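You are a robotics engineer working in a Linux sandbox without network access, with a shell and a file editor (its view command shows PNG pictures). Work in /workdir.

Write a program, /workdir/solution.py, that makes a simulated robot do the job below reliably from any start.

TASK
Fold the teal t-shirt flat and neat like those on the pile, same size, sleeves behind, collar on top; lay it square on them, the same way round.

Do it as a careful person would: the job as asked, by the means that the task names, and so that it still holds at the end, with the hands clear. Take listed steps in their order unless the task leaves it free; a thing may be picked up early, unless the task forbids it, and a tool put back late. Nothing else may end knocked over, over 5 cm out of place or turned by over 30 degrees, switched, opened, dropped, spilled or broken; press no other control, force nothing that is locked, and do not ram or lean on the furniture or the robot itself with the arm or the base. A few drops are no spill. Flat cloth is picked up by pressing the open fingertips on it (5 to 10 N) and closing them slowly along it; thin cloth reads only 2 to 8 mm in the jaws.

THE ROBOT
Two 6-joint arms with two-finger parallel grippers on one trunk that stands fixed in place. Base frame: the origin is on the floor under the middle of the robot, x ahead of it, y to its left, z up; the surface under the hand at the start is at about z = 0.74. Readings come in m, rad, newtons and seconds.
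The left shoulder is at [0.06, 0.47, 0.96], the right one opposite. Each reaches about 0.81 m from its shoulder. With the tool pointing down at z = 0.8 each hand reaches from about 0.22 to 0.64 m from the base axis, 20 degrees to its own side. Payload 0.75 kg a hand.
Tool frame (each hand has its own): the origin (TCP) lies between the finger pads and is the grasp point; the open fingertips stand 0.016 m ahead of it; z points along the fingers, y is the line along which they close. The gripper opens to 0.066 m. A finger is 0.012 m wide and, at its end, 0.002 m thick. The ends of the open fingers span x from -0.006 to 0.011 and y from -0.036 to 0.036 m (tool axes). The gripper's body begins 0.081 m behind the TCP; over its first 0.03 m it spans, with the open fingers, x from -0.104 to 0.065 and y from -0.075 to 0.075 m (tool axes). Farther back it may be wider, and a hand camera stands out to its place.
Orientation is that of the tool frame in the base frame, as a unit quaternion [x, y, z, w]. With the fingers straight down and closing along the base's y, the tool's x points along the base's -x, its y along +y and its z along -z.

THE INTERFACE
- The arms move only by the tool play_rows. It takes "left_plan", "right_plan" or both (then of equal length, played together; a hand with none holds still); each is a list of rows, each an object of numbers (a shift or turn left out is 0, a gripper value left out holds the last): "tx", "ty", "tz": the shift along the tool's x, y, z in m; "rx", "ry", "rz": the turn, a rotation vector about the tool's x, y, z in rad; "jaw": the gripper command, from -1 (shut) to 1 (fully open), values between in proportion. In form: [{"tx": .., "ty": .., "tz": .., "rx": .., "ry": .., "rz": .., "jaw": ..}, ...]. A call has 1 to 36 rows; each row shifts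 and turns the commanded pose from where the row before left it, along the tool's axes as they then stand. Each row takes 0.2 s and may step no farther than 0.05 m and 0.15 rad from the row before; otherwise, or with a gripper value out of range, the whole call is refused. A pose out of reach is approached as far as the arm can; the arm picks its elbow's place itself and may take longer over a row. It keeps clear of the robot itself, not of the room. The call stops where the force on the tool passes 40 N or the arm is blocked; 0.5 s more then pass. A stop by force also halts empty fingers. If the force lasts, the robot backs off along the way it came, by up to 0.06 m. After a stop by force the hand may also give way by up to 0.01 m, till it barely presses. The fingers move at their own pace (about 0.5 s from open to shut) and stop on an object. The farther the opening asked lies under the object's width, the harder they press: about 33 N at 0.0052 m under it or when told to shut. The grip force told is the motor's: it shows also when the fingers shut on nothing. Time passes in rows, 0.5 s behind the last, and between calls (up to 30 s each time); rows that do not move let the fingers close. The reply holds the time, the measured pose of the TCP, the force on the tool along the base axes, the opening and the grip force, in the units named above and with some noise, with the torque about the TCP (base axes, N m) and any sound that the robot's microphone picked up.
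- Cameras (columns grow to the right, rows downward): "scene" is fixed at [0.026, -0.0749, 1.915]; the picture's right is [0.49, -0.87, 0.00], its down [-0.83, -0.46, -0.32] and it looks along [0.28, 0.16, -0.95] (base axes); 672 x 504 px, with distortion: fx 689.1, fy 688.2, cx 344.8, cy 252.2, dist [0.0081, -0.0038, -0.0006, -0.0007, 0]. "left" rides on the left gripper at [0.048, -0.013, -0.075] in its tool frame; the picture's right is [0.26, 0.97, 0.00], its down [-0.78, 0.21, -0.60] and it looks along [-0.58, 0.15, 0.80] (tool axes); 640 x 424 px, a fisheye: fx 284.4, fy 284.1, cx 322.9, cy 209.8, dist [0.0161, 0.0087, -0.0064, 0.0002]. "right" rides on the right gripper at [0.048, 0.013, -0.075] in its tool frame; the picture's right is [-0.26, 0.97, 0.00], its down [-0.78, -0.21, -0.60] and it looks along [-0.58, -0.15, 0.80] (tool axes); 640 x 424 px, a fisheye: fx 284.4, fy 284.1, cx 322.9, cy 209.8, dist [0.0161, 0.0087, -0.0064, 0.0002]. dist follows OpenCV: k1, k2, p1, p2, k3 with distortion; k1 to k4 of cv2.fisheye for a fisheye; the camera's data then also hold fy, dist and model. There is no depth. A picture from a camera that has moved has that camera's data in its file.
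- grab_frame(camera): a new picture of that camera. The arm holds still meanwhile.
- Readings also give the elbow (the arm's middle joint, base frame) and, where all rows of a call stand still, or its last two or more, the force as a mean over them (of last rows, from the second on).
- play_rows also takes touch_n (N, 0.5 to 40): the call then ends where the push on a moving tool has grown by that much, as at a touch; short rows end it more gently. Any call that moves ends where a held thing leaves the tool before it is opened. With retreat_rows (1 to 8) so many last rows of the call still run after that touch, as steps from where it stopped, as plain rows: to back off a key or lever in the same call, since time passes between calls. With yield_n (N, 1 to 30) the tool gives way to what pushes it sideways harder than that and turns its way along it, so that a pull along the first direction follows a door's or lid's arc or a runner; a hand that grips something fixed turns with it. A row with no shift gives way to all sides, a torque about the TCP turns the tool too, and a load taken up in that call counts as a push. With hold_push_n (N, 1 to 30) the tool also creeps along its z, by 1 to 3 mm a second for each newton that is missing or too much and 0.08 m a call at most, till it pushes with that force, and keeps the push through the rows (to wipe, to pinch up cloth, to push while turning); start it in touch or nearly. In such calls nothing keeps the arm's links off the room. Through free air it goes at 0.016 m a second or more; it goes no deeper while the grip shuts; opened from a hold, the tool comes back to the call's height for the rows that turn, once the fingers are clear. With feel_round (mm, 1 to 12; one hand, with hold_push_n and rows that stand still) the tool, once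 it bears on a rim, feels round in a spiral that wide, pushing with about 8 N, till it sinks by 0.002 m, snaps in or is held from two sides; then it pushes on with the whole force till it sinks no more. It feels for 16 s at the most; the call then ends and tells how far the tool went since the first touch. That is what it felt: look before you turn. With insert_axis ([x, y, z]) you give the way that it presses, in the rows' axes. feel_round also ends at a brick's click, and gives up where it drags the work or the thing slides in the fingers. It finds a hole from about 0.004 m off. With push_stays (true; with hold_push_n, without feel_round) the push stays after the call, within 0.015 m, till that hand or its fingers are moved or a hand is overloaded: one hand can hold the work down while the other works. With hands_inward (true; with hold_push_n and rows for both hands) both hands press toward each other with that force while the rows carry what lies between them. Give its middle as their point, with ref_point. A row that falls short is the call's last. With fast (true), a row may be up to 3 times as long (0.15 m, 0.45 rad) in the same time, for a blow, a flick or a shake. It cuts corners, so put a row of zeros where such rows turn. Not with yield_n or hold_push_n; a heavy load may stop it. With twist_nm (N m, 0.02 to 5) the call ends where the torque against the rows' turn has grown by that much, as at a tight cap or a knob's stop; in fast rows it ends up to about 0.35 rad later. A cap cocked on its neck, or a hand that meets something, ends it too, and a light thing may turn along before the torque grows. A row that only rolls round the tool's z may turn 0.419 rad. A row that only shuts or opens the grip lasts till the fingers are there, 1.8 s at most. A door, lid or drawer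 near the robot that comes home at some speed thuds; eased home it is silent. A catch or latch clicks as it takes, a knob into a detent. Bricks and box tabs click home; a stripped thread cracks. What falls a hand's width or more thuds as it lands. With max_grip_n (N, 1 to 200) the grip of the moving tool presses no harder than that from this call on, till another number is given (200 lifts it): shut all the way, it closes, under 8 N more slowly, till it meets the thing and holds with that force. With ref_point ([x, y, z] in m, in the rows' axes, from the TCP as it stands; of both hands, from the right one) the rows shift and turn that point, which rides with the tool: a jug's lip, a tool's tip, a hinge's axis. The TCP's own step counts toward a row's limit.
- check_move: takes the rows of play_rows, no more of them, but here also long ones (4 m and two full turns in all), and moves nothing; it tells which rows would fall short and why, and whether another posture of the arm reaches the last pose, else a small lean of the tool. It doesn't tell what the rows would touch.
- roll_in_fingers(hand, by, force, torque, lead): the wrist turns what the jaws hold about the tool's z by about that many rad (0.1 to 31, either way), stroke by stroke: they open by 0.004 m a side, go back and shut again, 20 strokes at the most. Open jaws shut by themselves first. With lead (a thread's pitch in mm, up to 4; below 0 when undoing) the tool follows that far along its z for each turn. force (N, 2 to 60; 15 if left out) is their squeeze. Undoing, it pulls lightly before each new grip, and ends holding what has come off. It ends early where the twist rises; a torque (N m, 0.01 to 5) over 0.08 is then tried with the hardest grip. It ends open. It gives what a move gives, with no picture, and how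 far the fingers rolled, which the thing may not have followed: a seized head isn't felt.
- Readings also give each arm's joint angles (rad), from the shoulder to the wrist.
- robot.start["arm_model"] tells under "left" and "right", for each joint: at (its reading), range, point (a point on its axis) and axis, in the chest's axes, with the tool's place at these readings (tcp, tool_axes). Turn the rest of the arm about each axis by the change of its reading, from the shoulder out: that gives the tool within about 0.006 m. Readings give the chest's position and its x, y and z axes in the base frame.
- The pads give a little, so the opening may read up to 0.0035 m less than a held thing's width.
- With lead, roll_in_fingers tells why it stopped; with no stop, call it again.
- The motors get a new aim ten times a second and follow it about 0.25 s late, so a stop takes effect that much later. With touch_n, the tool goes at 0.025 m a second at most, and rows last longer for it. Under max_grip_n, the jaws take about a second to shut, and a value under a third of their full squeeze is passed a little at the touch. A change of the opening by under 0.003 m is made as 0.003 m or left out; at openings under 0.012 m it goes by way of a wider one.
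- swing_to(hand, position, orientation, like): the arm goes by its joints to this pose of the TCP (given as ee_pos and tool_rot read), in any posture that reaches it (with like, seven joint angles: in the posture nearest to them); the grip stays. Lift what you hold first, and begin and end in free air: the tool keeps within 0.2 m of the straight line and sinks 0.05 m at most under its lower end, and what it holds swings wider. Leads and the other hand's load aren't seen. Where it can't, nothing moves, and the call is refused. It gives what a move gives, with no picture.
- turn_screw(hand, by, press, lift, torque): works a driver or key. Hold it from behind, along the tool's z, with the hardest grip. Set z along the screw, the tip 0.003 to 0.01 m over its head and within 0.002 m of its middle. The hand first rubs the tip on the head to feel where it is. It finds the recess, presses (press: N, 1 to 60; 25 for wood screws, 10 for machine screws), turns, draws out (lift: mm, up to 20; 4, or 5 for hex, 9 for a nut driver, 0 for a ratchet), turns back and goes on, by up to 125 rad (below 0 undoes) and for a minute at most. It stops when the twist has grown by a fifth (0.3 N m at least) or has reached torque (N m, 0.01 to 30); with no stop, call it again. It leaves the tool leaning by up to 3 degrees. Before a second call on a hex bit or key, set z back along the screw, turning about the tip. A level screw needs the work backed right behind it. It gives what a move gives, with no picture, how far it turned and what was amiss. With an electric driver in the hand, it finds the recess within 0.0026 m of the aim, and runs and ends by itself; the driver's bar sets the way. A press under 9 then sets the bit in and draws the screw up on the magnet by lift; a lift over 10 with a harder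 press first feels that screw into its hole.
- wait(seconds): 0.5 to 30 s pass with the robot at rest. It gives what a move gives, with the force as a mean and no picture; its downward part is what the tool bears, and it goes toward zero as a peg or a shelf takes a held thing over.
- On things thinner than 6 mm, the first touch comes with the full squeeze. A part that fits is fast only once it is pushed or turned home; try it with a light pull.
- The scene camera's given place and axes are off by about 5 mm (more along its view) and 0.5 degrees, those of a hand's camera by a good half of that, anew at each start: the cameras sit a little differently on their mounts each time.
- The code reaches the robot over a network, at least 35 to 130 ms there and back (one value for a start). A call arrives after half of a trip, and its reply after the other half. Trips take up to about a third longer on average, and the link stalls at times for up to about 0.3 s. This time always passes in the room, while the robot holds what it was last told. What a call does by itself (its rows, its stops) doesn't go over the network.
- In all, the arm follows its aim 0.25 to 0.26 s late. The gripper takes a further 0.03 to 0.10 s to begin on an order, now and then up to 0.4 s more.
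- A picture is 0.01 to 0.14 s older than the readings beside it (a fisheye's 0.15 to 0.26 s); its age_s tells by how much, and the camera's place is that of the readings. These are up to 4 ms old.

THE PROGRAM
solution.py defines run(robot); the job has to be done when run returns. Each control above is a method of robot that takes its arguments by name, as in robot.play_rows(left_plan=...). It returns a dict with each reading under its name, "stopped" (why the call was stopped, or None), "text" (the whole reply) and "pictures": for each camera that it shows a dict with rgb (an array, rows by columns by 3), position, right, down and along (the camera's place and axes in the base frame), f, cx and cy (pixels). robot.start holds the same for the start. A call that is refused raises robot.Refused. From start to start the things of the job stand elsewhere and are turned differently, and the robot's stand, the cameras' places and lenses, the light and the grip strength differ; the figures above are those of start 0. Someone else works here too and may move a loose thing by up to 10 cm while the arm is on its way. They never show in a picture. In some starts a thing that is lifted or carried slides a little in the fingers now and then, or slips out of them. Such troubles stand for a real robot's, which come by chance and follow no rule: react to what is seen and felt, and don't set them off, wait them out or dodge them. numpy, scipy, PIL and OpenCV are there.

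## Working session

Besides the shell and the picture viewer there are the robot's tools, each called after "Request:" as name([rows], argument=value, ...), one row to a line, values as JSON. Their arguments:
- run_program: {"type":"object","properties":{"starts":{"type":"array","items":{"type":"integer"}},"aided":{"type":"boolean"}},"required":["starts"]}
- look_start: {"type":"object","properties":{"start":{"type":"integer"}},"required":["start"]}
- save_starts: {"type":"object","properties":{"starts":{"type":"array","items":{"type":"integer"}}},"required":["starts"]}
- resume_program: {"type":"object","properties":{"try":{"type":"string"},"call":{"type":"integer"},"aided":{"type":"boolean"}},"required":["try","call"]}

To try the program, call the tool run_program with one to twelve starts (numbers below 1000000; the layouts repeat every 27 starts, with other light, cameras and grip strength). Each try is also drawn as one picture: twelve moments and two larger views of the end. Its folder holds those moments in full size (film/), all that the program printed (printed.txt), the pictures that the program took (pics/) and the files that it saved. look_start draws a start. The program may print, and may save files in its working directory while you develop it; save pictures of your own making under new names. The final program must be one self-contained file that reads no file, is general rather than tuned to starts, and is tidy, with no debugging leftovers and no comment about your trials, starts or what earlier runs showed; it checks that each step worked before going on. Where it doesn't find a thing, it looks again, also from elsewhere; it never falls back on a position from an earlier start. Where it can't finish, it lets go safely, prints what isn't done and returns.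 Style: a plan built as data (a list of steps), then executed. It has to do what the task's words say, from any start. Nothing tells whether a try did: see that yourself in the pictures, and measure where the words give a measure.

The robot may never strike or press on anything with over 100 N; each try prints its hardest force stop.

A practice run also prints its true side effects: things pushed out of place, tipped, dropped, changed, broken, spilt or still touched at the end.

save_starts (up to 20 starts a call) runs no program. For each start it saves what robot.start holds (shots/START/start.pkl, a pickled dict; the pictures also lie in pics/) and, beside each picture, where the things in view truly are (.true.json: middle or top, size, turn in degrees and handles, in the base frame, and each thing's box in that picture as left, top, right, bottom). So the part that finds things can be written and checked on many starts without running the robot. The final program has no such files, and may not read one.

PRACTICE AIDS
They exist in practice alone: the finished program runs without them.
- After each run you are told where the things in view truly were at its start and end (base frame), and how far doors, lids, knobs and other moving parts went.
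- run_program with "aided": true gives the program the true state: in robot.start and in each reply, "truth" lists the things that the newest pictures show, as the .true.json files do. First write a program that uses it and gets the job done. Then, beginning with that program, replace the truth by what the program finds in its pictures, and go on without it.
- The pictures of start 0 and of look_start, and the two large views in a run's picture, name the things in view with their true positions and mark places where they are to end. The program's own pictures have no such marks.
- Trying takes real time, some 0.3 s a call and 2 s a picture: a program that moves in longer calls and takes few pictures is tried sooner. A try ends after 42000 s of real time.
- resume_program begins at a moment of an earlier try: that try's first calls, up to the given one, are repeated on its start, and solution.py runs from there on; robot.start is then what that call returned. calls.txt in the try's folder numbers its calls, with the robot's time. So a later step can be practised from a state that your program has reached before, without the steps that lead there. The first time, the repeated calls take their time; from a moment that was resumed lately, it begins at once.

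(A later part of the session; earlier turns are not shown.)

```bash
cd /workdir; sed -n 330,760p solution.py
```

```text
    def joints(self, hand):
        return np.array(self.reading[hand + "_joint angles"], float)[Chain.USED]

    def width(self, hand):
        return self.reading[hand + "_gripper_width"]

    def holds(self, hand):
        return self.width(hand) > 0.0006 and self.reading[hand + "_grip_force"] > 1.0

    def measured(self, hand):
        """The hand's true pose now."""
        tcp, axes = self.chain[hand].forward(self.joints(hand) + self.errors[hand][:6])
        off = axes[:2, 2]
        lean = off / (np.linalg.norm(off) + 1e-9) * np.arccos(np.clip(-axes[2, 2], -1, 1))
        heading = turn_of(turn([-lean[1], lean[0], 0]) @ axes @ DOWN)[2]
        heading += 2 * np.pi * np.round((self.at[hand][HEADING] - heading) / (2 * np.pi))
        return np.r_[tcp + tips_from_tcp(axes), heading, lean, self.width(hand), 0.0]

    def take_stock(self, hand):
        """Go on from where the hand is, after a move that was cut short."""
        self.command[hand] = (*self.read_pose(hand), self.joints(hand), np.zeros(6))
        self.at[hand] = changed(self.measured(hand), opening=self.at[hand][OPENING])

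    def trim(self, hands):
        """Let the next move make up for what the hands, at rest in free air, are off their poses."""
        for hand in hands:
            (tcp, axes, *rest), aimed, got = self.command[hand], self.at[hand], self.measured(hand)
            self.command[hand] = (tcp + tcp_of(got) - tcp_of(aimed), tool_axes(got) @ tool_axes(aimed).T @ axes, *rest)

    def spare_reach(self, hand, p):
        """How much farther out from the shoulder the wrist could go."""
        wrist = tcp_of(p) - 0.2 * tool_axes(p)[:, 2] - self.chain[hand].shoulder
        out, up = np.hypot(wrist[0], wrist[1]), wrist[2]
        if up < 0.094:
            return 0.302 + np.sqrt(max(0.09 - (up - 0.047) ** 2, 0)) - out
        return np.sqrt(max(0.606 ** 2 - up * up, 0)) - out

    def leaned(self, hand, p, along=None, spare=0.02):
        """The pose with the fingers leaned just enough to reach it, if need be only along one line."""
        way = p[XY] - self.chain[hand].shoulder[:2]
        if along is not None:
            way = unit(along) * (way @ unit(along))
        way = way / np.linalg.norm(way)
        tries = [changed(p, lean=p[LEAN] + way * angle) for angle in np.arange(0, 49, 1.5) * DEG]
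        tries = [p] + [t for t in tries if np.linalg.norm(t[LEAN]) < MOST_LEAN]
        return max(tries, key=lambda t: min(self.spare_reach(hand, t), spare))

    def rows(self, hand, poses):
        """Rows for these poses. Each joint is led by as much as its friction makes it trail."""
        chain, offset = self.chain[hand], self.errors[hand][:6]
        (tcp, axes, joints, way), rows = self.command[hand], []
        for p in poses:
            goal = chain.inverse(tcp_of(p), tool_axes(p), joints + offset)
            if goal is None:
                raise Trouble(f"the {hand} hand cannot reach {np.round(p[XY], 2)}")
            lever = np.linalg.norm((tcp_of(p) - 0.2 * tool_axes(p)[:, 2] - chain.shoulder)[:2])
            friction = np.array([0.13, 1.5 * lever, 0.42, 0.1, 0.17, 0.22]) * DEG
            sag = np.array([0, 0.73 - 2 * lever, -0.33, 0, 0.2, 0]) * DEG
            way = np.clip(way + 3 * (goal - offset - joints) / friction, -1, 1)
            joints = goal - offset
            give = -p[PUSH] * chain.solve(goal)[2][2] / STIFFNESS
            next_tcp, next_axes = chain.forward(joints + way * friction + sag + give)
            step = np.r_[axes.T @ (next_tcp - tcp), turn_of(axes.T @ next_axes),
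                         np.clip(2 * p[OPENING] / FULL_OPENING - 1, -1, 1)]
            rows.append(dict(zip(("tx", "ty", "tz", "rx", "ry", "rz", "jaw"), step.tolist())))
            tcp, axes = next_tcp, next_axes
        return rows, (tcp, axes, joints, way)

    def play(self, paths):
        """Play lists of poses, one row each; tells whether all rows ran in full."""
        count = max(len(path) for path in paths.values())
        for first in range(0, count, 36):
            parts = {h: (list(path) + [path[-1]] * count)[first:min(first + 36, count)]
                     for h, path in paths.items()}
            made = {h: self.rows(h, part) for h, part in parts.items()}
            self.reading = self.robot.play_rows(**{h + "_plan": m[0] for h, m in made.items()})
            for hand, (_, command) in made.items():
                self.command[hand], self.at[hand] = command, parts[hand][-1]
            short = self.reading["stopped"] or "out of reach" in self.reading["text"]
            if short:
                for hand in made:
                    self.take_stock(hand)
                return False
        return True

    def through(self, goals, speed, spin):
        """Rows along straight legs through each hand's goal poses, the hands keeping in step."""
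        goals = {h: np.atleast_2d(g) for h, g in goals.items()}
        paths = {h: [self.at[h]] for h in goals}
        for leg in range(max(len(g) for g in goals.values())):
            steps = {h: g[min(leg, len(g) - 1)] - paths[h][-1] for h, g in goals.items()}
            seconds = max(max(np.linalg.norm(s[:3]) / speed, np.linalg.norm(s[3:6]) / spin,
                              abs(s[OPENING]) / 0.08, abs(s[PUSH]) / 15)
                          for s in steps.values())
            count = max(1, int(np.ceil(seconds / 0.2 - 0.05)))
            for hand, step in steps.items():
                start = paths[hand][-1]
                paths[hand] += [start + step * k / count for k in range(1, count + 1)]
        return {h: path[1:] for h, path in paths.items()}

    def move(self, goals, speed=0.15, spin=0.55):
        return self.play(self.through(goals, speed, spin))

    def back_off(self, hands):
        """Open the hands and draw them back along their fingers, whatever their poses."""
        self.reading = self.robot.play_rows(**{h + "_plan": [{"jaw": 0.0}] * 2 + [{"tz": -0.02}] * 5 for h in hands})
        for hand in hands:
            self.at[hand] = changed(self.at[hand], opening=FULL_OPENING / 2)
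            self.take_stock(hand)

    def place(self, view, errors=None):
        """The true place and axes of a picture's camera."""
        errors = self.errors[view.name] if errors is None else errors
        if view.name == "scene":
            return view.told[0] + errors[3:], view.told[1] @ turn(errors[:3])
        tcp, axes = self.chain[view.name].forward(view.joints + errors[:6])
        spot, look = self.mount[view.name]
        return tcp + axes @ (spot + errors[9:]), look @ turn(errors[6:9]) @ axes.T

    def look(self, camera):
        if camera != "scene":
            self.reading = self.robot.wait(seconds=0.5)
        view = View(camera, self.robot.grab_frame(camera=camera)["pictures"][camera])
        if camera != "scene":
            spot, look = self.mount[camera]
            axes = view.axes.T @ look
            view.joints = self.chain[camera].inverse(view.position - axes @ spot, axes, self.joints(camera))
        view.position, view.axes = self.place(view)
        return view

    def parked(self, hand):
        return pose((0.32, 0.44 * SIDE[hand]), 0.20, -30 * DEG * SIDE[hand])

    def park(self):
        self.move({hand: self.parked(hand) for hand in HANDS})

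    def view_from(self, hand, target, height, heading, tilt=0.0):
        """A picture of a place from a hand's camera, with the other hand out of the way."""
        back = (height + 0.09) * np.tan(18 * DEG + tilt) - 0.048 - 0.09 * np.sin(tilt)
        xy = np.asarray(target) - unit(heading) * back
        xy[0] = max(xy[0], 0.29 if height < 0.13 else 0.25)
        for _ in range(40):
            p = self.leaned(hand, pose(xy, height, heading, unit(heading) * tilt), spare=0.025)
            if self.spare_reach(hand, p) > 0.024 and np.linalg.norm(p[LEAN]) < max(tilt + 5 * DEG, 20 * DEG):
                break
            xy = xy + (self.chain[hand].shoulder[:2] - xy) * 0.025
        self.move({hand: p, OTHER[hand]: self.parked(OTHER[hand])})
        return self.look(hand)


# ---------------------------------------------------------------- finding things

ERROR_SIZES = {"scene": np.r_[[0.4 * DEG] * 3, 0.004, 0.004, 0.008],
               "left": np.r_[np.array([1.5, 1, 1, 4, 3, 4, 0.3, 0.3, 0.3]) * DEG, [0.003] * 3]}
ERROR_SIZES["right"] = ERROR_SIZES["left"]


def fit_shape(shape, guess, leeway, points, first_gate=0.04):
    """The numbers with which an outline best runs through the points, and which points it meets."""
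    guess, leeway = np.array(guess, float), np.array(leeway, float)
    numbers = guess
    for gate in np.geomspace(first_gate, 0.003, 16):
        miss = outside_by(shape(numbers), points)[0]
        weight = 1 / (1 + (miss / gate) ** 2) / 0.005
        slope = np.array([np.clip(outside_by(shape(numbers + 1e-4 * step), points)[0] - miss, -1e-4, 1e-4)
                          for step in np.diag(leeway)]) * weight / 1e-4
        numbers = numbers - leeway * np.linalg.solve(slope @ slope.T + np.eye(len(guess)),
                                                     slope @ (miss * weight) + (numbers - guess) / leeway)
    return numbers, np.abs(outside_by(shape(numbers), points)[0]) < 0.005


def cut_off(polygon, beyond):
    """What is left of a polygon without the part where the linear measure is positive."""
    kept = []
    for a, b, far_a, far_b in zip(polygon, np.roll(polygon, -1, 0), beyond, np.roll(beyond, -1)):
        if far_a <= 0:
            kept.append(a)
        if far_a * far_b < 0:
            kept.append(a + (b - a) * far_a / (far_a - far_b))
    return np.array(kept)


# A shirt is told by: its frame, each side's width at the hem and at the shoulder, and where it begins.
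WIDTHS, BEGIN = {"left": slice(3, 5), "right": slice(5, 7)}, 7
UNFOLDED = np.array([0.3, 0.3, 0.3, 0.3, -0.01])


def shirt_shape(numbers):
    outline = cut_off(SHIRT, numbers[BEGIN] - SHIRT[:, 0])
    for side in HANDS:
        low, high = numbers[WIDTHS[side]]
        outline = cut_off(outline, SIDE[side] * outline[:, 1] - low - (high - low) * outline[:, 0] / 0.335)
    return Frame(*numbers[:3]).to_base(outline)


def fit_shirt(guesses, points, first_gate=0.04):
    """The best of the fits from these guesses, and which points it meets."""
    return max((fit_shape(shirt_shape, g, np.r_[0.1, 0.1, 0.3, np.where(np.isclose(g[3:], UNFOLDED), 1e-9, 0.01)],
                          points, first_gate) for g in guesses), key=lambda fit: fit[1].sum())


def other_cloth(views, shirt):
    """The middle of the largest patch of teal on the table that is not the shirt, or None."""
    grid = Frame(0.5, 0, 0).grid(0.35, 0.75, 0.01)
    seen = np.zeros(grid.shape[:2], np.float32)
    for view in views:
        at = np.argwhere(shown_at(view, colours(view.rgb)["teal"], grid, PILE_EDGE))
        spots = grid[tuple(at.T)]
        below = spots + (spots - view.position[:2]) * (PILE_EDGE - CLOTH) / (view.position[2] - PILE_EDGE)
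        seen[tuple(at[outside_by(shirt_shape(shirt), below)[0] > 0.02].T)] += 1
    share = cv2.GaussianBlur(np.sqrt(seen), (0, 0), 5)
    return grid[np.unravel_index(share.argmax(), share.shape)] if share.max() > 0.25 else None


def patch_near(views, colour, near, top, radius, least):
    """The middle of the patch of a colour, of at least some area, that lies nearest to a place; or None."""
    grid = Frame(*near, 0).grid(radius, radius, 0.002)
    seen = np.any([shown_at(view, colours(view.rgb)[colour], grid, top) for view in views], 0)
    count, labels = cv2.connectedComponents(cv2.morphologyEx(seen.astype(np.uint8), cv2.MORPH_CLOSE, np.ones((9, 9))))
    patches = [grid[labels == k] for k in range(1, count)]
    return min((np.median(patch, 0) for patch in patches if len(patch) * 0.002 ** 2 > least),
               key=lambda middle: np.linalg.norm(middle - near), default=None)


def fit_folded(views, near, top):
    """The frame of a folded shirt that lies print up around a place, or None."""
    yellow = patch_near(views, "yellow", near, top, 0.17, 6e-4)
    red = None if yellow is None else patch_near(views, "red", yellow, top, 0.085, 2e-4)
    if red is None:
        return None
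    heading = np.arctan2(*(Frame(0, 0, 33 * DEG).to_own(yellow - red))[::-1])
    guess = np.r_[Frame(*yellow, heading).to_base(-DISC), heading]
    points = edge_points(views, 0.02, top - 0.022)
    numbers, met = fit_shape(lambda n: Frame(*n).to_base(FOLDED), guess, (0.01, 0.01, 0.1),
                             points[np.linalg.norm(points - guess[:2], axis=1) < 0.14], 0.02)
    return Frame(*numbers) if met.sum() > 15 else None


def calibrate(rig, views, shirt):
    """Fit the joint and camera errors, and the shirt's place, to pictures of the open shirt."""
    names = ("scene", "left", "right")
    cuts = np.cumsum([len(ERROR_SIZES[n]) for n in names])
    sizes = np.concatenate([ERROR_SIZES[n] for n in names] + [[1.0] * 3])
    slots = dict(zip(names + ("shirt",), np.split(np.arange(len(sizes)), cuts)))
    seen = [(view, view.rays(cloth_edges(view)[0])) for view in views]

    def landed(x, view, rays):
        points, reach = meet_level(*rig.place(view, x[slots[view.name]]), rays, CLOTH)
        return Frame(*x[-3:]).to_own(points), reach

    x = np.concatenate([rig.errors[n] for n in names] + [shirt.numbers()])
    for gate in np.geomspace(0.04, 0.004, 18):
        curvature, gradient, misses = np.eye(len(x)), np.r_[(x / sizes)[:-3], 0, 0, 0], []
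        for view, rays in seen:
            if len(rays) < 20:
                continue
            points, reach = landed(x, view, rays)
            miss, normal = outside_by(SHIRT, points)
            weight = min(1, np.sqrt(60 / len(rays))) / (0.001 + reach / view.focal[0]) / (1 + (miss / gate) ** 2)
            slope = np.zeros((len(x), len(rays)))
            for k in np.r_[slots[view.name], slots["shirt"]]:
                moved = landed(x + 1e-4 * sizes * (np.arange(len(x)) == k), view, rays)[0]
                slope[k] = ((moved - points) * normal).sum(1) * weight / 1e-4
            curvature += slope @ slope.T
            gradient += slope @ (miss * weight)
            misses.append(np.abs(miss[np.abs(miss) < 0.02]))
        x = x - np.linalg.solve(curvature, gradient) * sizes
    rig.errors.update({name: x[slots[name]] for name in names})
    for hand in HANDS:
        rig.at[hand] = changed(rig.measured(hand), opening=rig.at[hand][OPENING])
    for view in views:
        view.position, view.axes = rig.place(view)
    return Frame(*x[-3:]), np.median(np.concatenate(misses))


# ---------------------------------------------------------------- the job

HALF_WIDTH = 0.071      # from the shirt's middle line to the fold of a side
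HALF_FOLD = 0.185       # from the hem to the fold across the shirt
LENGTH = SHIRT[:, 0].max()
HEM_X = 0.305           # the hem lies here while the sides are folded,
ASIDE = 0.035           # this far off the robot's middle, for both hands to reach;
NEAR_HEM_X = 0.25       # and here when the shoulders are taken
PACKET_X = 0.6          # the middle of the folded shirt lies here while the pile is before it
GAP = 0.055             # between the two
PUSH_DEPTH = 0.077      # from the pile's middle to fingertips that push its side
SIDEWAYS = 84 * DEG     # square to a folded shirt's side, which tapers
ROOM = 0.3              # the folding needs the table this far to each side
CUFF_GRIP, CORNER_GRIP = (0.2605, 0.197), (0.02, 0.1145)
STROKES = ([(0.275, 0.035), (0.262, 0.125), (0.215, 0.215)], [(0.04, 0.035), (0.03, 0.16)])   # over sleeve and corner
FIRM = 0.0017           # thinner than this, the jaws hold no more than the very edge
# Looks at the open shirt that calibrate the arms: place on the shirt, height, heading, tilt.
SURVEY = ([((0.12, 0.06), 0.24, 0, 0), ((0.24, 0.08), 0.22, -80, 0)],
          [((0.26, 0.16), 0.10, 0, 0), ((0.33, 0.05), 0.10, -35, 30), ((0.27, 0.15), 0.12, -130, 0),
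           ((0.06, 0.10), 0.12, -90, 0), ((0.02, -0.09), 0.09, -60, 25), ((0.2, 0.15), 0.14, 40, 0)])


class Job:
    """What is known of the shirt and the pile, and the steps that work on them."""

    def __init__(self, robot):
        self.rig = Rig(robot)
        self.shirt = None       # its numbers, as shirt_shape takes them
        self.aim = None         # the numbers that the present step is to give it
        self.pile = None        # frame of the pile's top shirt
        self.disc = None        # where the yellow disc on top of the pile was last seen
        self.home = None        # where the pile lay before it was first moved
        self.laid = None        # frame of the shirt in that of the pile, once it lies on it
        self.pile_hand = None   # the hand on the pile's side
        self.lifted = set()     # the sides of the shirt that have been lifted

    @property
    def frame(self):
        return Frame(*self.shirt[:3])

    @property
    def pile_top(self):
        return PILE_HEIGHT if self.laid is None else STACK_HEIGHT

    def width_at(self, u):
        return {h: np.interp(u, (0, 0.335), self.shirt[WIDTHS[h]]) for h in HANDS}

    def middle(self):
        """The frame in the middle of the shirt, once its sides are folded."""
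        u = (self.shirt[BEGIN] + LENGTH) / 2
        width = self.width_at(u)
        return Frame(*self.frame.to_base((u, (width["left"] - width["right"]) / 2)), self.frame.heading)

    # ---- seeing

    def off_pile(self, points):
        return outside_by(self.pile.to_base(FOLDED), points)[0]

    def shirt_edges(self, views):
        """Points on the table where these pictures show an edge of cloth that is not the pile's."""
        flat, high = edge_points(views), edge_points(views, base=PILE_EDGE)
        u, v = self.frame.to_own(flat).T
        doubled = (u < 0.33) & (np.where(v > 0, *(self.shirt[WIDTHS[h]][0] for h in HANDS)) < 0.2)
        points = np.where(doubled[:, None], edge_points(views, 0.022 if self.shirt[BEGIN] > 0 else 0.012), flat)
        return points[(np.minimum(self.off_pile(flat), self.off_pile(high)) > 0.015) & (np.hypot(u - 0.18, v) < 0.42)]

    def shift_at(self, spot, points, radius, leeway):
        """How far the outline around a spot lies from its measured place, and how many points say so."""
        outline = shirt_shape(self.shirt) - spot
        shift, met = fit_shape(lambda n: Frame(*(spot + n[:2]), n[2]).to_base(outline), np.zeros(3),
                               (leeway, leeway, 0.03), points[np.linalg.norm(points - spot, axis=1) < radius], radius / 4)
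        return shift[:2], met.sum()

    def follow(self, expected, leeway, lying):
        """While the hands hold the shirt, find its place from the part that lies flat."""
        self.rig.trim(HANDS)
        self.shirt[:3] = expected.numbers()
        points = self.shirt_edges([self.rig.look(camera) for camera in ("scene", *HANDS)])
        points = points[lying(*expected.to_own(points).T)]
        self.shirt[:3], met = fit_shape(lambda n: shirt_shape(np.r_[n, self.shirt[3:]]), self.shirt[:3], leeway, points)
        return self.frame

    def measure(self, *shapes, tidy=True):
        """Look at the shirt from both sides and from above, and fit the best of the shapes it may have."""
        self.shirt = shapes[0].copy()
        middle = self.frame.to_base((max(0.2, (self.shirt[BEGIN] + LENGTH) / 2), 0))
        views = [self.rig.view_from(h, middle + (0, SIDE[h] * 0.07), 0.22, -SIDE[h] * 80 * DEG) for h in HANDS]
        self.rig.park()
        points = self.shirt_edges(views + [self.rig.look("scene")])
        shifts = [(0, 0), (0.07, 0), (-0.07, 0), (0, 0.07), (0, -0.07)]
        self.shirt, met = fit_shirt([shape + np.r_[shift, np.zeros(6)] for shape in shapes for shift in shifts], points)
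        stray = np.sum(outside_by(shirt_shape(self.shirt), points)[0] > 0.025)
        if met.sum() < 50 or tidy and stray > 0.15 * met.sum():
            raise Trouble("the shirt does not have the shape it should have")

    def find_folded(self, near, top):
        """The frame of the folded shirt that lies on top around a place."""
        for heading, aside in ((70, 0), (-70, -0.1), (40, 0.1)):
            views = [self.rig.view_from(self.pile_hand, near + (0, aside), top + 0.18, a * DEG) for a in (0, heading)]
            found = fit_folded(views, near, TABLE + top)
            if found is not None:
                self.disc = patch_near(views, "yellow", found.to_base(DISC), TABLE + top, 0.12, 2e-4)
                return found
        raise Trouble("the pile was not found")

    def pile_drift(self, views):
        """How far the print on top of the pile is seen from its place; None where it does not show."""
        disc = patch_near(views, "yellow", self.disc, TABLE + self.pile_top, 0.12, 2e-4)
        return None if disc is None else np.linalg.norm(disc - self.disc)

    def find_pile(self, near):
        if self.laid is None:
            self.pile = self.find_folded(near, PILE_HEIGHT)
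        else:
            shirt = self.find_folded(near, STACK_HEIGHT)
            heading = shirt.heading - self.laid.heading
            self.pile = Frame(*Frame(*shirt.origin, heading).to_base(-self.laid.origin), heading)

    # ---- touching

    def go(self, goals, speed=0.15):
        if not self.rig.move(goals, speed):
            raise Trouble("a move was cut short")

    def hover(self, goals):
        """Bring the open hands over their goals and take their pictures."""
        self.go({h: changed(drawn_back(p, 0.085), opening=FULL_OPENING) for h, p in goals.items()})
        views = [self.rig.look(h) for h in goals]
        self.rig.trim(goals)
        return views

    def hover_over_shirt(self, goals):
        """Hover, and see that the shirt, and the pile if next to it, still lie as measured; gives the shirt's edges."""
        views = self.hover(goals)
        if self.pile.lies_at(self.before_shirt(), 0.05, np.pi) and (self.pile_drift(views) or 0) > 0.035:
            raise Trouble("the pile is not where it was")
        points = self.shirt_edges(views)
        shift, met = self.shift_at(np.mean([p[XY] for p in goals.values()], 0), points, 0.25, 0.03)
        still = np.sum(np.abs(outside_by(shirt_shape(self.shirt), points)[0]) < 0.008)
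        if still < max(12, 0.7 * met):
            raise Trouble("the shirt is not where it was")
        return points

    def hover_by_pile(self, hand, goal):
        """Hover, and see from the print, or else from the edge, that the pile still lies as measured."""
        views = self.hover({hand: goal})
        drift, edge = self.pile_drift(views), edge_points(views, base=TABLE + self.pile_top - 0.01)
        if drift is None and len(edge) > 10:
            drift = np.median(np.abs(self.off_pile(edge)))
        if drift is None or drift > 0.035:
            raise Trouble("the pile is not where it was")

    def press(self, goals, force):
        rig = self.rig
        self.go({h: drawn_back(p, 0.034) for h, p in goals.items()}, 0.1)
```

```bash
cd /workdir; sed -n 760,1256p solution.py
```

```text
        self.go({h: drawn_back(p, 0.034) for h, p in goals.items()}, 0.1)
        rig.trim(goals)
        self.go({h: drawn_back(p, 0.008) for h, p in goals.items()}, 0.05)
        self.go({h: [p, changed(p, push=force)] for h, p in goals.items()}, 0.013)
        self.go({h: changed(rig.at[h], height=min(rig.at[h][Z], rig.measured(h)[Z])) for h in goals}, 0.03)

    def shove(self, paths, force):
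        """Press at the first pose of each path and slide what lies there along the rest."""
        rig = self.rig
        self.press({h: path[0] for h, path in paths.items()}, force)
        self.go({h: [changed(p, height=rig.at[h][Z], push=force) for p in path[1:]] for h, path in paths.items()}, 0.07)
        self.go({h: [changed(rig.at[h], xy=2 * rig.at[h][XY] - rig.measured(h)[XY])] * 3 + [changed(rig.at[h], push=0)]
                 for h in paths}, 0.04)
        self.withdraw(paths)

    def pinch(self, grips, force, thickness, tilt=0.0, roll=3 * DEG, lead=0.0):
        """Take edges of the shirt: one fingertip presses on it and the other slides in from the table.
        Each grip is: the place on the cloth, the way out over the edge, the hand's heading, its opening."""
        rig = self.rig

        def hand_pose(hand, wider=0.0):
            _, out, heading, opening = grips[hand]
            lean = unit(heading) * tilt - unit(out) * roll
            p = pose(inner[hand] + unit(out) * opening / 2, thickness, heading, lean, opening + wider)
            return rig.leaned(hand, p, heading, 0.015)

        def closing(hand):
            wide, out = rig.at[hand], unit(grips[hand][1])
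            shut = changed(wide, xy=wide[XY] - out * (wide[OPENING] / 2 + lead), opening=0,
                           height=wide[Z] - np.sin(roll) * wide[OPENING] / 2)
            return [wide + (shut - wide) * f for f in np.linspace(0, 1 - 0.013 / wide[OPENING], 5)[1:]] + [shut] * 3

        inner = {h: grip[0] for h, grip in grips.items()}
        points = self.hover_over_shirt({h: hand_pose(h) for h in grips})
        inner = {h: spot + self.shift_at(spot, points, 0.06, 0.003)[0] for h, spot in inner.items()}
        weak = list(grips)
        for wider in (0.0, 0.006, 0.012):
            if wider:
                self.go({h: changed(rig.at[h], push=0, height=thickness + 0.008) for h in weak}, 0.05)
                self.go({h: changed(hand_pose(h, wider), height=thickness + 0.008) for h in weak}, 0.05)
            self.press({h: hand_pose(h, wider) for h in weak}, force)
            rig.play({h: closing(h) for h in weak})
            weak = [h for h in grips if not rig.holds(h) or rig.width(h) < FIRM]
            if not weak:
                break
        if not self.holding():
            raise Trouble("a hand did not get the cloth")

    def holding(self):
        return all(self.rig.holds(hand) for hand in HANDS)

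    def carry(self, paths, speed, onward=1.0, back=None):
        """Carry the cloth with both hands. If it slips beyond some share of the way, the other hand
        finishes alone; before that it puts the cloth back, by the poses given or else the way it came."""
        rig = self.rig

        def follow(poses):
            return rig.move({h: [rig.leaned(h, p, spare=0.015) for p in poses[h]] for h in HANDS}, speed)

        start = dict(rig.at)
        if follow(paths) and self.holding():
            return
        reached = np.argmin([np.linalg.norm((p - rig.at["left"])[:3]) for p in paths["left"]])
        if reached >= onward * len(paths["left"]):
            follow({h: path[reached:] for h, path in paths.items()})
            return
        follow(back(rig.at) if back else {h: path[:reached][::-1] + [start[h]] for h, path in paths.items()})
        raise Trouble("the cloth slipped from a hand")

    def release(self, ways, opening, rise):
        """Open the hands and stroke the edges that they held down flat, each along its own way."""
        rig, paths = self.rig, {}
        for hand, way in ways.items():
            held = rig.at[hand]
            opened = changed(held, xy=held[XY] + way / np.linalg.norm(way) * 0.01, opening=opening)
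            stroked = changed(opened, xy=opened[XY] + way, height=held[Z] + rise)
            paths[hand] = [rig.leaned(hand, p, spare=0.01) for p in (opened, opened, stroked)]
        rig.move(paths, 0.05)
        self.withdraw(ways)

    def withdraw(self, hands):
        paths = {}
        for hand in hands:
            p = changed(self.rig.at[hand], push=0)
            lifted = [changed(p, xy=p[XY] - p[LEAN] * back, height=p[Z] + up) for back, up in ((0.01, 0.035), (0.04, 0.11))]
            paths[hand] = [self.rig.leaned(hand, q, spare=0.01) for q in lifted]
        self.rig.move(paths)

    def let_go(self):
        """Open the hands where they are, and take them away."""
        rig = self.rig
        low = [h for h in HANDS if rig.at[h][OPENING] < 0.01 or rig.at[h][Z] < 0.08]
        if low:
            try:
                rig.move({h: changed(rig.at[h], push=0, height=rig.at[h][Z] + 0.004) for h in low})
                rig.move({h: changed(rig.at[h], opening=max(0.03, rig.at[h][OPENING])) for h in low})
                self.withdraw(low)
            except (Trouble, rig.robot.Refused):
                rig.back_off(low)
        rig.park()
        rig.trim(HANDS)

    def look_again(self):
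        """Find out how things lie after a step went wrong."""
        if self.pile is not None:
            self.find_pile(self.pile.origin)
            if self.laid is None:
                self.measure(*[shape for shape in (self.shirt, self.aim) if shape is not None], tidy=False)

    def slide_shirt(self, spots, stops, headings, force):
        """Press on spots of the shirt and slide it so that its middle runs through these frames."""
        rig, start = self.rig, self.middle() if len(spots) == 1 else self.frame
        way = stages(start, stops)
        height = 0.006 if self.shirt[BEGIN] > 0 else 0.003
        paths = {h: [pose(now.to_base(spot), height, now.heading + headings[h]) for now in way] for h, spot in spots.items()}
        paths = {h: [rig.leaned(h, p, p[HEADING]) for p in path] for h, path in paths.items()}
        self.aim = np.r_[stops[-1].to_base(start.to_own(self.shirt[:2])), stops[-1].heading, self.shirt[3:]]
        self.hover_over_shirt({h: path[0] for h, path in paths.items()})
        self.shove(paths, force)
        self.measure(self.aim)

    def slide_pile(self, goal, within, via=None):
        """Press on the middle of the pile and slide it to a goal. It turns only while it is on its way."""
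        rig, hand = self.rig, self.pile_hand
        for _ in range(3):
            start = self.pile
            if start.lies_at(goal, *within):
                return
            if via is None or start.lies_at(goal, 0.08, np.pi):
                detour = max(0, abs(goal.heading - start.heading) / 3 - np.linalg.norm(goal.origin - start.origin))
                via = (start.origin + goal.origin) / 2 + (0, SIDE[hand] * min(detour, 0.05))
            legs = [np.linalg.norm(via - end.origin) for end in (start, goal)]
            way = stages(start, [Frame(*via, start.toward(goal, legs[0] / sum(legs)).heading), goal])
            path = [pose(now.origin, PILE_HEIGHT + (-0.003 if self.laid is None else 0.008),
                         now.heading - SIDE[hand] * 10 * DEG) for now in way]
            path = [rig.leaned(hand, p, p[HEADING]) for p in path]
            self.hover_by_pile(hand, changed(path[0], height=self.pile_top))
            self.home = self.home or self.pile
            self.shove({hand: path}, 6.0)
            self.pile, via = goal, None
            self.find_pile(goal.origin)
        if not self.pile.lies_at(goal, within[0] + 0.01, within[1] + 4 * DEG):
            raise Trouble("the pile does not slide into place")

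    def behind(self, hand, frame, gap=0.0, aside=0.0):
        """A hand's pose with its fingertips low at the side of the pile, to push it outward."""
        facing = Frame(*frame.origin, frame.heading + SIDE[self.pile_hand] * SIDEWAYS)
        return pose(facing.to_base((-PUSH_DEPTH - gap, aside)), 0.003,
                    facing.heading - np.pi * SIDE[hand] * (hand == self.pile_hand), facing.axes[0] * 26 * DEG)

    def pushes(self, hand, start, lengths, bends, spare):
        """The pushes with which a hand can steer the pile outward like a cart, each in two arcs:
        the frames that the pile passes, and a cost for the bends."""
        if self.rig.spare_reach(hand, self.behind(hand, start, 0.028)) < spare:
            return
        for length, *arcs in itertools.product(lengths, bends, bends):
            frames, step = [start], length / 8
            for turned in np.repeat(arcs, 4) * step:
                ahead = unit(SIDE[self.pile_hand] * SIDEWAYS + turned / 2) * step
                frames.append(Frame(*frames[-1].to_base(ahead), frames[-1].heading + turned))
            if self.rig.spare_reach(hand, self.behind(hand, frames[-1])) > spare:
                yield frames, 0.0013 * (abs(arcs[0] + arcs[1]) / 2 + abs(arcs[0] - arcs[1]))

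    def best_push(self, start, goal, spare):
        """How far from a goal the best push of the pile's own hand leaves it, and the frames of that push."""
        lengths = np.linalg.norm(goal.origin - start.origin) * np.array([0.85, 1.02])
        pushes = self.pushes(self.pile_hand, start, lengths, np.linspace(-7, 7, 9), spare)
        return min(((frames[-1].off(goal) + cost, frames) for frames, cost in pushes),
                   key=lambda push: push[0], default=(np.inf, None))

    def push_pile(self, hand, frames):
        """Push the pile through these frames by its lowest shirt, off centre as a bend needs, and find it again."""
        rig, start, end = self.rig, frames[0], frames[-1]
        aside = -0.003 * (end.heading - start.heading) / np.linalg.norm(end.origin - start.origin)
        path = [self.behind(hand, start, 0.028, aside)] + [self.behind(hand, frame, 0.0, aside) for frame in frames]
        path = [rig.leaned(hand, p, p[HEADING], 0.01) for p in path]
        self.go({OTHER[hand]: rig.parked(OTHER[hand])})
        self.hover_by_pile(hand, rig.leaned(hand, changed(path[0], height=0.02), path[0][HEADING], 0.05))
        self.go({hand: drawn_back(path[0], 0.014)}, 0.08)
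        self.go({hand: path[:2]}, 0.02)
        self.go({hand: path[2:] + [changed(path[-1], xy=path[-1][XY] - 0.04 * path[-1][LEAN], height=0.02)]}, 0.06)
        self.withdraw([hand])
        self.pile = end
        self.find_pile(end.origin)

    # ---- the steps

    def survey(self):
        """Find the open shirt, calibrate the arms and cameras on it, and find the pile."""
        rig = self.rig
        rig.park()
        guesses = [np.r_[x, y, a, UNFOLDED] for x in (0.22, 0.32) for y in (-0.12, 0, 0.12) for a in (-0.2, 0.2)]
        views = [rig.look("scene")]
        shirt, met = fit_shirt(guesses, edge_points(views))
        if met.sum() < 60:
            views += [rig.view_from(h, (0.42, SIDE[h] * 0.1), 0.24, 0.0) for h in HANDS]
            shirt, met = fit_shirt(guesses, edge_points(views))
        if met.sum() < 60:
            raise Trouble("the open shirt was not found")
        frame = Frame(*shirt[:3])
        for stage in SURVEY:
            for hand in HANDS:
                views += [rig.view_from(hand, frame.to_base((u, SIDE[hand] * v)), height,
                                        SIDE[hand] * heading * DEG, tilt * DEG)
                          for (u, v), height, heading, tilt in stage]
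            rig.park()
            frame, miss = calibrate(rig, views, frame)
        self.shirt, around = np.r_[frame.numbers(), UNFOLDED], [rig.look(c) for c in ("scene", *HANDS)]
        moved = fit_shirt([self.shirt], edge_points(around[:1]))[0] - self.shirt
        if miss > 0.0015 or np.linalg.norm(moved[:2]) > 0.005:
            raise Trouble("the pictures of the shirt do not agree")
        near = other_cloth(around, self.shirt)
        if near is None:
            around += [rig.view_from(h, (0.55, SIDE[h] * 0.45), 0.24, 0.0) for h in HANDS]
            near = other_cloth(around, self.shirt)
        if near is None:
            raise Trouble("the pile was not found")
        self.pile_hand = "left" if near[1] > 0 else "right"
        self.find_pile(near)
        rig.park()

    def make_room(self):
        """Slide the pile aside if it lies where the shirt is to be folded."""
        side = SIDE[self.pile_hand]
        lacking = ROOM - (side * self.pile.to_base(FOLDED)[:, 1]).min()
        if lacking > 0.012:
            self.slide_pile(Frame(*(self.pile.origin + (0, side * lacking)), self.pile.heading), (0.012, 15 * DEG))
            self.rig.park()

    def straighten(self, side, within):
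        """Slide the shirt with both hands to where this side of it can be taken."""
        goal = Frame(HEM_X, -SIDE[side] * ASIDE, 0)
        between = (0.2, 0) if self.is_open(OTHER[side]) else (0.24, SIDE[side] * 0.05)
        for _ in range(3):
            if self.frame.lies_at(goal, within, 5 * within):
                return
            self.slide_shirt({h: np.add(between, (0, SIDE[h] * 0.095)) for h in HANDS}, [goal],
                             {h: -SIDE[h] * 35 * DEG for h in HANDS}, 5.0)
        if not self.frame.lies_at(goal, 0.025, 7 * DEG):
            raise Trouble("the shirt does not slide into place")

    def is_open(self, side):
        return self.width_at(0)[side] > 0.2

    def is_folded(self, side):
        return np.abs(self.shirt[WIDTHS[side]] - HALF_WIDTH).max() < 0.025

    def brush_out(self, side):
        """Hold the shirt with one hand, and with the other brush a side that has dropped out flat again."""
        rig, frame, holder = self.rig, self.frame, OTHER[side]

        def over(hand, u, v):
            heading = frame.heading - SIDE[hand] * 60 * DEG
            p = pose(frame.to_base((u, SIDE[side] * v)), 0.003, heading, unit(heading) * 31 * DEG, 0.05)
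            return rig.leaned(hand, p, heading)

        for stroke in STROKES:
            path = [over(side, u, v) for u, v in stroke]
            hold = over(holder, stroke[0][0], -0.062)
            self.hover_over_shirt({side: path[0], holder: hold})
            self.press({holder: hold}, 6.0)
            self.go({side: path[0]}, 0.05)
            self.go({side: path[1:]}, 0.06)
            self.withdraw(HANDS)
        self.aim = self.shirt.copy()
        self.aim[WIDTHS[side]] = UNFOLDED[:2]
        self.measure(self.aim)

    def fold_side(self, by_pile, hinges, within):
        """Take a cuff and the hem's corner, and fold that side over the shirt's back."""
        side = self.pile_hand if by_pile else OTHER[self.pile_hand]
        if side in self.lifted and not self.is_folded(side):
            self.brush_out(side)
        if self.is_open(side):
            self.straighten(side, within)
            self.turn_side_over(side, hinges)
        if not self.is_folded(side):
            raise Trouble(f"the {side} side is not folded to the pile's width")

    def turn_side_over(self, side, hinges):
        rig, frame, sign, cuff, corner = self.rig, self.frame, SIDE[side], side, OTHER[side]
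        spots = {cuff: np.multiply(CUFF_GRIP, (1, sign)), corner: np.multiply(CORNER_GRIP, (1, sign))}
        headings = {cuff: -sign * 2 * DEG, corner: sign * 45 * DEG}
        openings, arch, hinges = {cuff: 0.03, corner: 0.04}, {cuff: 0.8, corner: 1.1}, dict(zip((cuff, corner), hinges))
        self.pinch({h: (frame.to_base(spots[h]), frame.heading + headings[h] + sign * np.pi / 2,
                        frame.heading + headings[h], openings[h]) for h in HANDS},
                   force=6.0, thickness=0.002, lead=-0.002)

        goal = Frame(HEM_X, sign * ASIDE, 0)
        self.lifted.add(side)
        self.carry({h: [changed(rig.at[h], xy=now.to_base(spots[h]), height=0.014, push=0, heading=now.heading + headings[h])
                        for now in stages(frame, [goal])] for h in HANDS}, 0.08, back=lambda at: {h: [at[h]] for h in HANDS})
        now = self.follow(goal, (0.01, 0.01, 0.05), lambda u, v: sign * v < 0.04)
        self.aim = self.shirt.copy()
        self.aim[WIDTHS[side]] = HALF_WIDTH

        arcs = {h: [] for h in HANDS}
        for hand in HANDS:
            start, (u, v), hinge = rig.at[hand], spots[hand], sign * hinges[hand]
            for share in np.arange(1, 13) / 12:
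                p = changed(start, xy=now.to_base((u, hinge + (v - hinge) * np.cos(np.pi * share))),
                            height=arch[hand] * abs(v - hinge) * np.sin(np.pi * share) + 0.012 + 0.004 * share,
                            lean=start[LEAN] * (1 - share))
                if hand == corner:
                    p[HEADING] -= sign * 70 * DEG * share
                    p[LEAN] += unit(now.heading + sign * 70 * DEG) * 35 * DEG * share
                arcs[hand].append(p)
        self.carry(arcs, 0.12, 0.55)
        self.release({cuff: -sign * now.axes[1] * 0.02, corner: -sign * now.axes[1] * 0.001}, 0.022, 0.004)
        self.measure(self.aim)

    def fold_in_half(self):
        """Take the shoulders with both hands and lay them on the hem."""
        if self.shirt[BEGIN] < 0:
            hand, goal = OTHER[self.pile_hand], Frame(NEAR_HEM_X + LENGTH / 2 - 0.005, 0, 0)
            for _ in range(2):
                if not self.middle().lies_at(goal, 0.018, 6 * DEG):
                    self.slide_shirt({hand: (-0.02, 0)}, [goal], {hand: 0.0}, 5.0)
            self.turn_shoulders_over()
        if abs(self.shirt[BEGIN] - HALF_FOLD) > 0.025:
            raise Trouble("the shirt is not folded to the pile's length")

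    def turn_shoulders_over(self):
        rig, frame, width = self.rig, self.frame, self.width_at(0.33)
        grip, lands, top, low, splay, back = 0.305, 0.021, 0.155, 0.042, 22 * DEG, 20 * DEG
        self.pinch({h: (frame.to_base((grip, SIDE[h] * (width[h] - 0.028))), frame.heading + SIDE[h] * splay,
                        frame.heading + SIDE[h] * (splay - np.pi / 2), 0.054) for h in HANDS},
                   force=5.0, thickness=0.003, tilt=25 * DEG, lead=0.006)
        across = {h: frame.to_own(rig.measured(h)[XY])[1] + SIDE[h] * 0.003 for h in HANDS}

        def held(hand, place, height, share):
            """The hands lean apart so that their bodies keep clear, and turn over with the cloth."""
            heading = place.heading + SIDE[hand] * (splay * (1 - 2 * share) - np.pi / 2)
            lean = unit(heading) * 31 * DEG + place.axes[0] * back * share ** 2
            return pose(place.to_base((0, across[hand])), height, heading, lean, 0)

        above = Frame(*frame.to_base((grip, 0)), frame.heading)

        def laid_back(at):
            drawn = Frame(*frame.to_base((grip + 0.07 * (at["left"][Z] / top) ** 2, 0)), frame.heading)
            return {h: [held(h, above, at[h][Z], 0), held(h, drawn, 0.02, 0)] for h in HANDS}

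        self.carry({h: [held(h, above, 0.015, 0), held(h, above, top, 0.3)] for h in HANDS}, 0.1, back=laid_back)
        now = self.follow(Frame(*frame.to_base((0.08, 0)), frame.heading), (0.04, 0.005, 0.02),
                          lambda u, v: (u < 0.12) & (np.abs(v) < 0.14))
        hem = self.width_at(0)
        goal = Frame(*now.to_base((lands, (hem["left"] - hem["right"] - width["left"] + width["right"]) / 2)), now.heading)
        self.aim = np.r_[goal.to_base((grip, 0)), goal.heading + SIDE[self.pile_hand] * np.pi,
                         self.shirt[WIDTHS["right"]], self.shirt[WIDTHS["left"]], HALF_FOLD]
        self.carry({h: [held(h, above.toward(goal, np.sin(a)), low + (top - low) * np.cos(a), 0.3 + 0.7 * np.sin(a))
                        for a in np.linspace(0, 90, 9)[1:] * DEG] for h in HANDS}, 0.1, 0.4, laid_back)
        self.release({h: unit(now.heading + SIDE[h] * (np.pi - splay)) * 0.02 for h in HANDS}, 0.03, 0.0)
        self.measure(self.aim)

    def turn_round(self):
        """Turn the folded shirt so that its collar lies away from the robot, and slide it out."""
        hand = OTHER[self.pile_hand]
        goal = Frame(PACKET_X, SIDE[hand] * 0.01, 0)
        for _ in range(3):
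            if self.middle().lies_at(goal, 0.02, 7 * DEG):
                return
            heading = self.frame.heading
            turning = [Frame(0.45, SIDE[hand] * 0.08, a) for a in (heading, 0)] if abs(heading) > 30 * DEG else []
            self.slide_shirt({hand: (0, 0)}, turning + [goal], {hand: -SIDE[hand] * 25 * DEG}, 5.0)
        raise Trouble("the folded shirt does not slide into place")

    def before_shirt(self):
        """The place for the pile in line with the folded shirt, between it and the robot."""
        shirt = self.middle()
        return Frame(*shirt.to_base((FOLDED[0, 0] - GAP - (LENGTH - self.shirt[BEGIN]) / 2, 0)), shirt.heading)

    def fetch_pile(self):
        """Draw the pile in front of the folded shirt."""
        self.find_pile(self.pile.origin)
        goal = self.before_shirt()
        self.slide_pile(goal, (0.014, 5 * DEG), goal.origin + (0, SIDE[self.pile_hand] * 0.22))
        self.rig.park()

    def trailing_offset(self):
        """How far to the left of the pile's middle the far end of the held shirt lies."""
        sides = []
        for hand in HANDS:
            u, v = self.pile.to_own(edge_points([self.rig.look(hand)], base=TABLE + PILE_HEIGHT + 0.012)).T
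            out = SIDE[hand] * v[(u > 0.03) & (u < 0.12)]
            sides.append(out[(out > 0.04) & (out < 0.14)])
        return (np.percentile(sides[0], 75) - np.percentile(sides[1], 75)) / 2 if min(map(len, sides)) > 5 else 0.0

    def lay_on_pile(self):
        """Take the fold with both hands, lift it until the collar end just brushes the pile, and lay the shirt down."""
        if not self.pile.lies_at(self.before_shirt(), 0.025, 9 * DEG):
            self.fetch_pile()
        pile, middle, tilt, inset, apart = self.pile, self.middle(), 16 * DEG, 0.026, 0.054
        grip = inset - (LENGTH - self.shirt[BEGIN]) / 2
        self.pinch({h: (middle.to_base((grip, SIDE[h] * apart)), middle.heading + np.pi,
                        middle.heading + SIDE[h] * np.pi / 2, inset + 0.016) for h in HANDS},
                   force=6.0, thickness=0.004, tilt=-tilt, roll=5 * DEG, lead=0.002)

        def held(place, steps, aside=0.0, skew=0.0):
            frames = [(Frame(*place.to_base((u, aside)), place.heading + skew), height) for u, height in steps]
            return {h: [pose(f.to_base((0, SIDE[h] * apart)), PILE_HEIGHT + height, f.heading + SIDE[h] * np.pi / 2,
                             -SIDE[h] * f.axes[1] * tilt, 0) for f, height in frames] for h in HANDS}

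        self.carry(held(middle, [(grip, -0.02), (grip - 0.01, 0.04)]), 0.1)
        self.rig.trim(HANDS)
        top = inset - 2 * grip - 0.02
        self.carry(held(pile, [(0.125, 0.08), (0.105, top - 0.017), (0.08, top), (0.05, top), (0.025, top - 0.014),
                               (0.0, 0.1), (grip + 0.036, 0.062)]), 0.05, 0.0)
        aside = skew = 0.0
        for steps in ([(grip + 0.014, 0.042)], [(grip + 0.004, 0.034), (grip, 0.018)]):
            offset = np.clip(self.trailing_offset(), -0.02, 0.02)
            aside, skew = aside - 0.2 * offset, skew - 7.0 * offset
            self.carry(held(pile, steps, aside, skew), 0.022, 0.0)
        self.release({h: -pile.axes[0] * 0.015 for h in HANDS}, 0.026, 0.004)
        self.laid = Frame(0, 0, 0)

    def check_stack(self):
        """See that the shirt lies on the pile, the same way round, and that the two have one outline."""
        pile, shirt = self.pile, self.find_folded(self.pile.origin, STACK_HEIGHT)
        self.laid = Frame(*pile.to_own(shirt.origin), shirt.heading - pile.heading)
        view = self.rig.view_from(self.pile_hand, pile.origin, 0.24, pile.heading)
        outline = pile.to_own(edge_points([view], STACK_HEIGHT - 0.01))
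        outline = outline[np.abs(outline).max(1) < 0.2]
        if len(outline) < 30:
            raise Trouble("the outline of the pile does not show")
        size = np.ptp(np.percentile(outline, (2, 98), axis=0), axis=0)
        self.rig.park()
        if not shirt.lies_at(pile, 0.025, 12 * DEG) or np.any(size > PILE_SIZE + 0.03):
            raise Trouble("the shirt does not lie square on the pile")

    def return_pile(self):
        """Push the pile back to where it lay: with the far hand until the near one can get behind it."""
        if self.home is None:
            return
        hand, far, home = self.pile_hand, OTHER[self.pile_hand], self.home
        for _ in range(6):
            if self.pile.lies_at(home, 0.022, 12 * DEG):
                break
            out = SIDE[hand] * self.pile.origin[1]
            if out < 0.13:
                pushes = self.pushes(far, self.pile, np.array([0.19, 0.22, 0.25]) - out, np.linspace(-5, 5, 7), 0.0)
                left_over, frames = min(((self.best_push(f[-1], home, 0.01)[0] + cost, f) for f, cost in pushes),
                                        key=lambda push: push[0], default=(np.inf, None))
            else:
                left_over, frames = self.best_push(self.pile, home, -0.025)
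            if left_over > self.pile.off(home):
                break
            self.push_pile(far if out < 0.13 else hand, frames[:5] if out >= 0.13 and self.pile.off(home) > 0.2 else frames)
        self.slide_pile(home, (0.034, 22 * DEG))


# ---------------------------------------------------------------- the plan

LET_GO = ("let go", Job.let_go, {})
PUT_BACK = ("put the pile back in its place", Job.return_pile, {})
PLAN = [
    ("find the shirt and the pile", Job.survey, {}),
    ("make room for the folding", Job.make_room, {}),
    ("fold the side by the pile", Job.fold_side, {"by_pile": True, "hinges": (0.088, 0.071), "within": 0.014}),
    ("fold the other side", Job.fold_side, {"by_pile": False, "hinges": (0.082, 0.074), "within": 0.025}),
    ("fold the shirt in half", Job.fold_in_half, {}),
    ("turn it the pile's way round", Job.turn_round, {}),
    ("bring the pile up to it", Job.fetch_pile, {}),
    ("lay it on the pile", Job.lay_on_pile, {}),
    ("have it lie square", Job.check_stack, {}),
    PUT_BACK,
    ("leave the shirt lying square", Job.check_stack, {}),
]
ATTEMPTS = 4


def carry_out(job, name, action, arguments):
    """Do one step; where it goes wrong, let go, look again and repeat it. Tells whether it was done."""
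    for attempt in range(ATTEMPTS):
        try:
            if attempt:
                job.let_go()
                job.look_again()
            job.aim = None
            action(job, **arguments)
            return True
        except (Trouble, job.rig.robot.Refused, ValueError, IndexError) as trouble:
            print(f"Trying to {name}: {trouble}.")
    return False


def run(robot):
    job, undone = Job(robot), list(PLAN)
    while undone and carry_out(job, *undone[0]):
        undone.pop(0)
    if not undone:
        print("The shirt lies folded on the pile.")
        return
    carry_out(job, *LET_GO)
    if PUT_BACK in undone and carry_out(job, *PUT_BACK):
        undone.remove(PUT_BACK)
    carry_out(job, *LET_GO)
    print("Not done: " + "; ".join(name for name, _, _ in undone) + ".")
```

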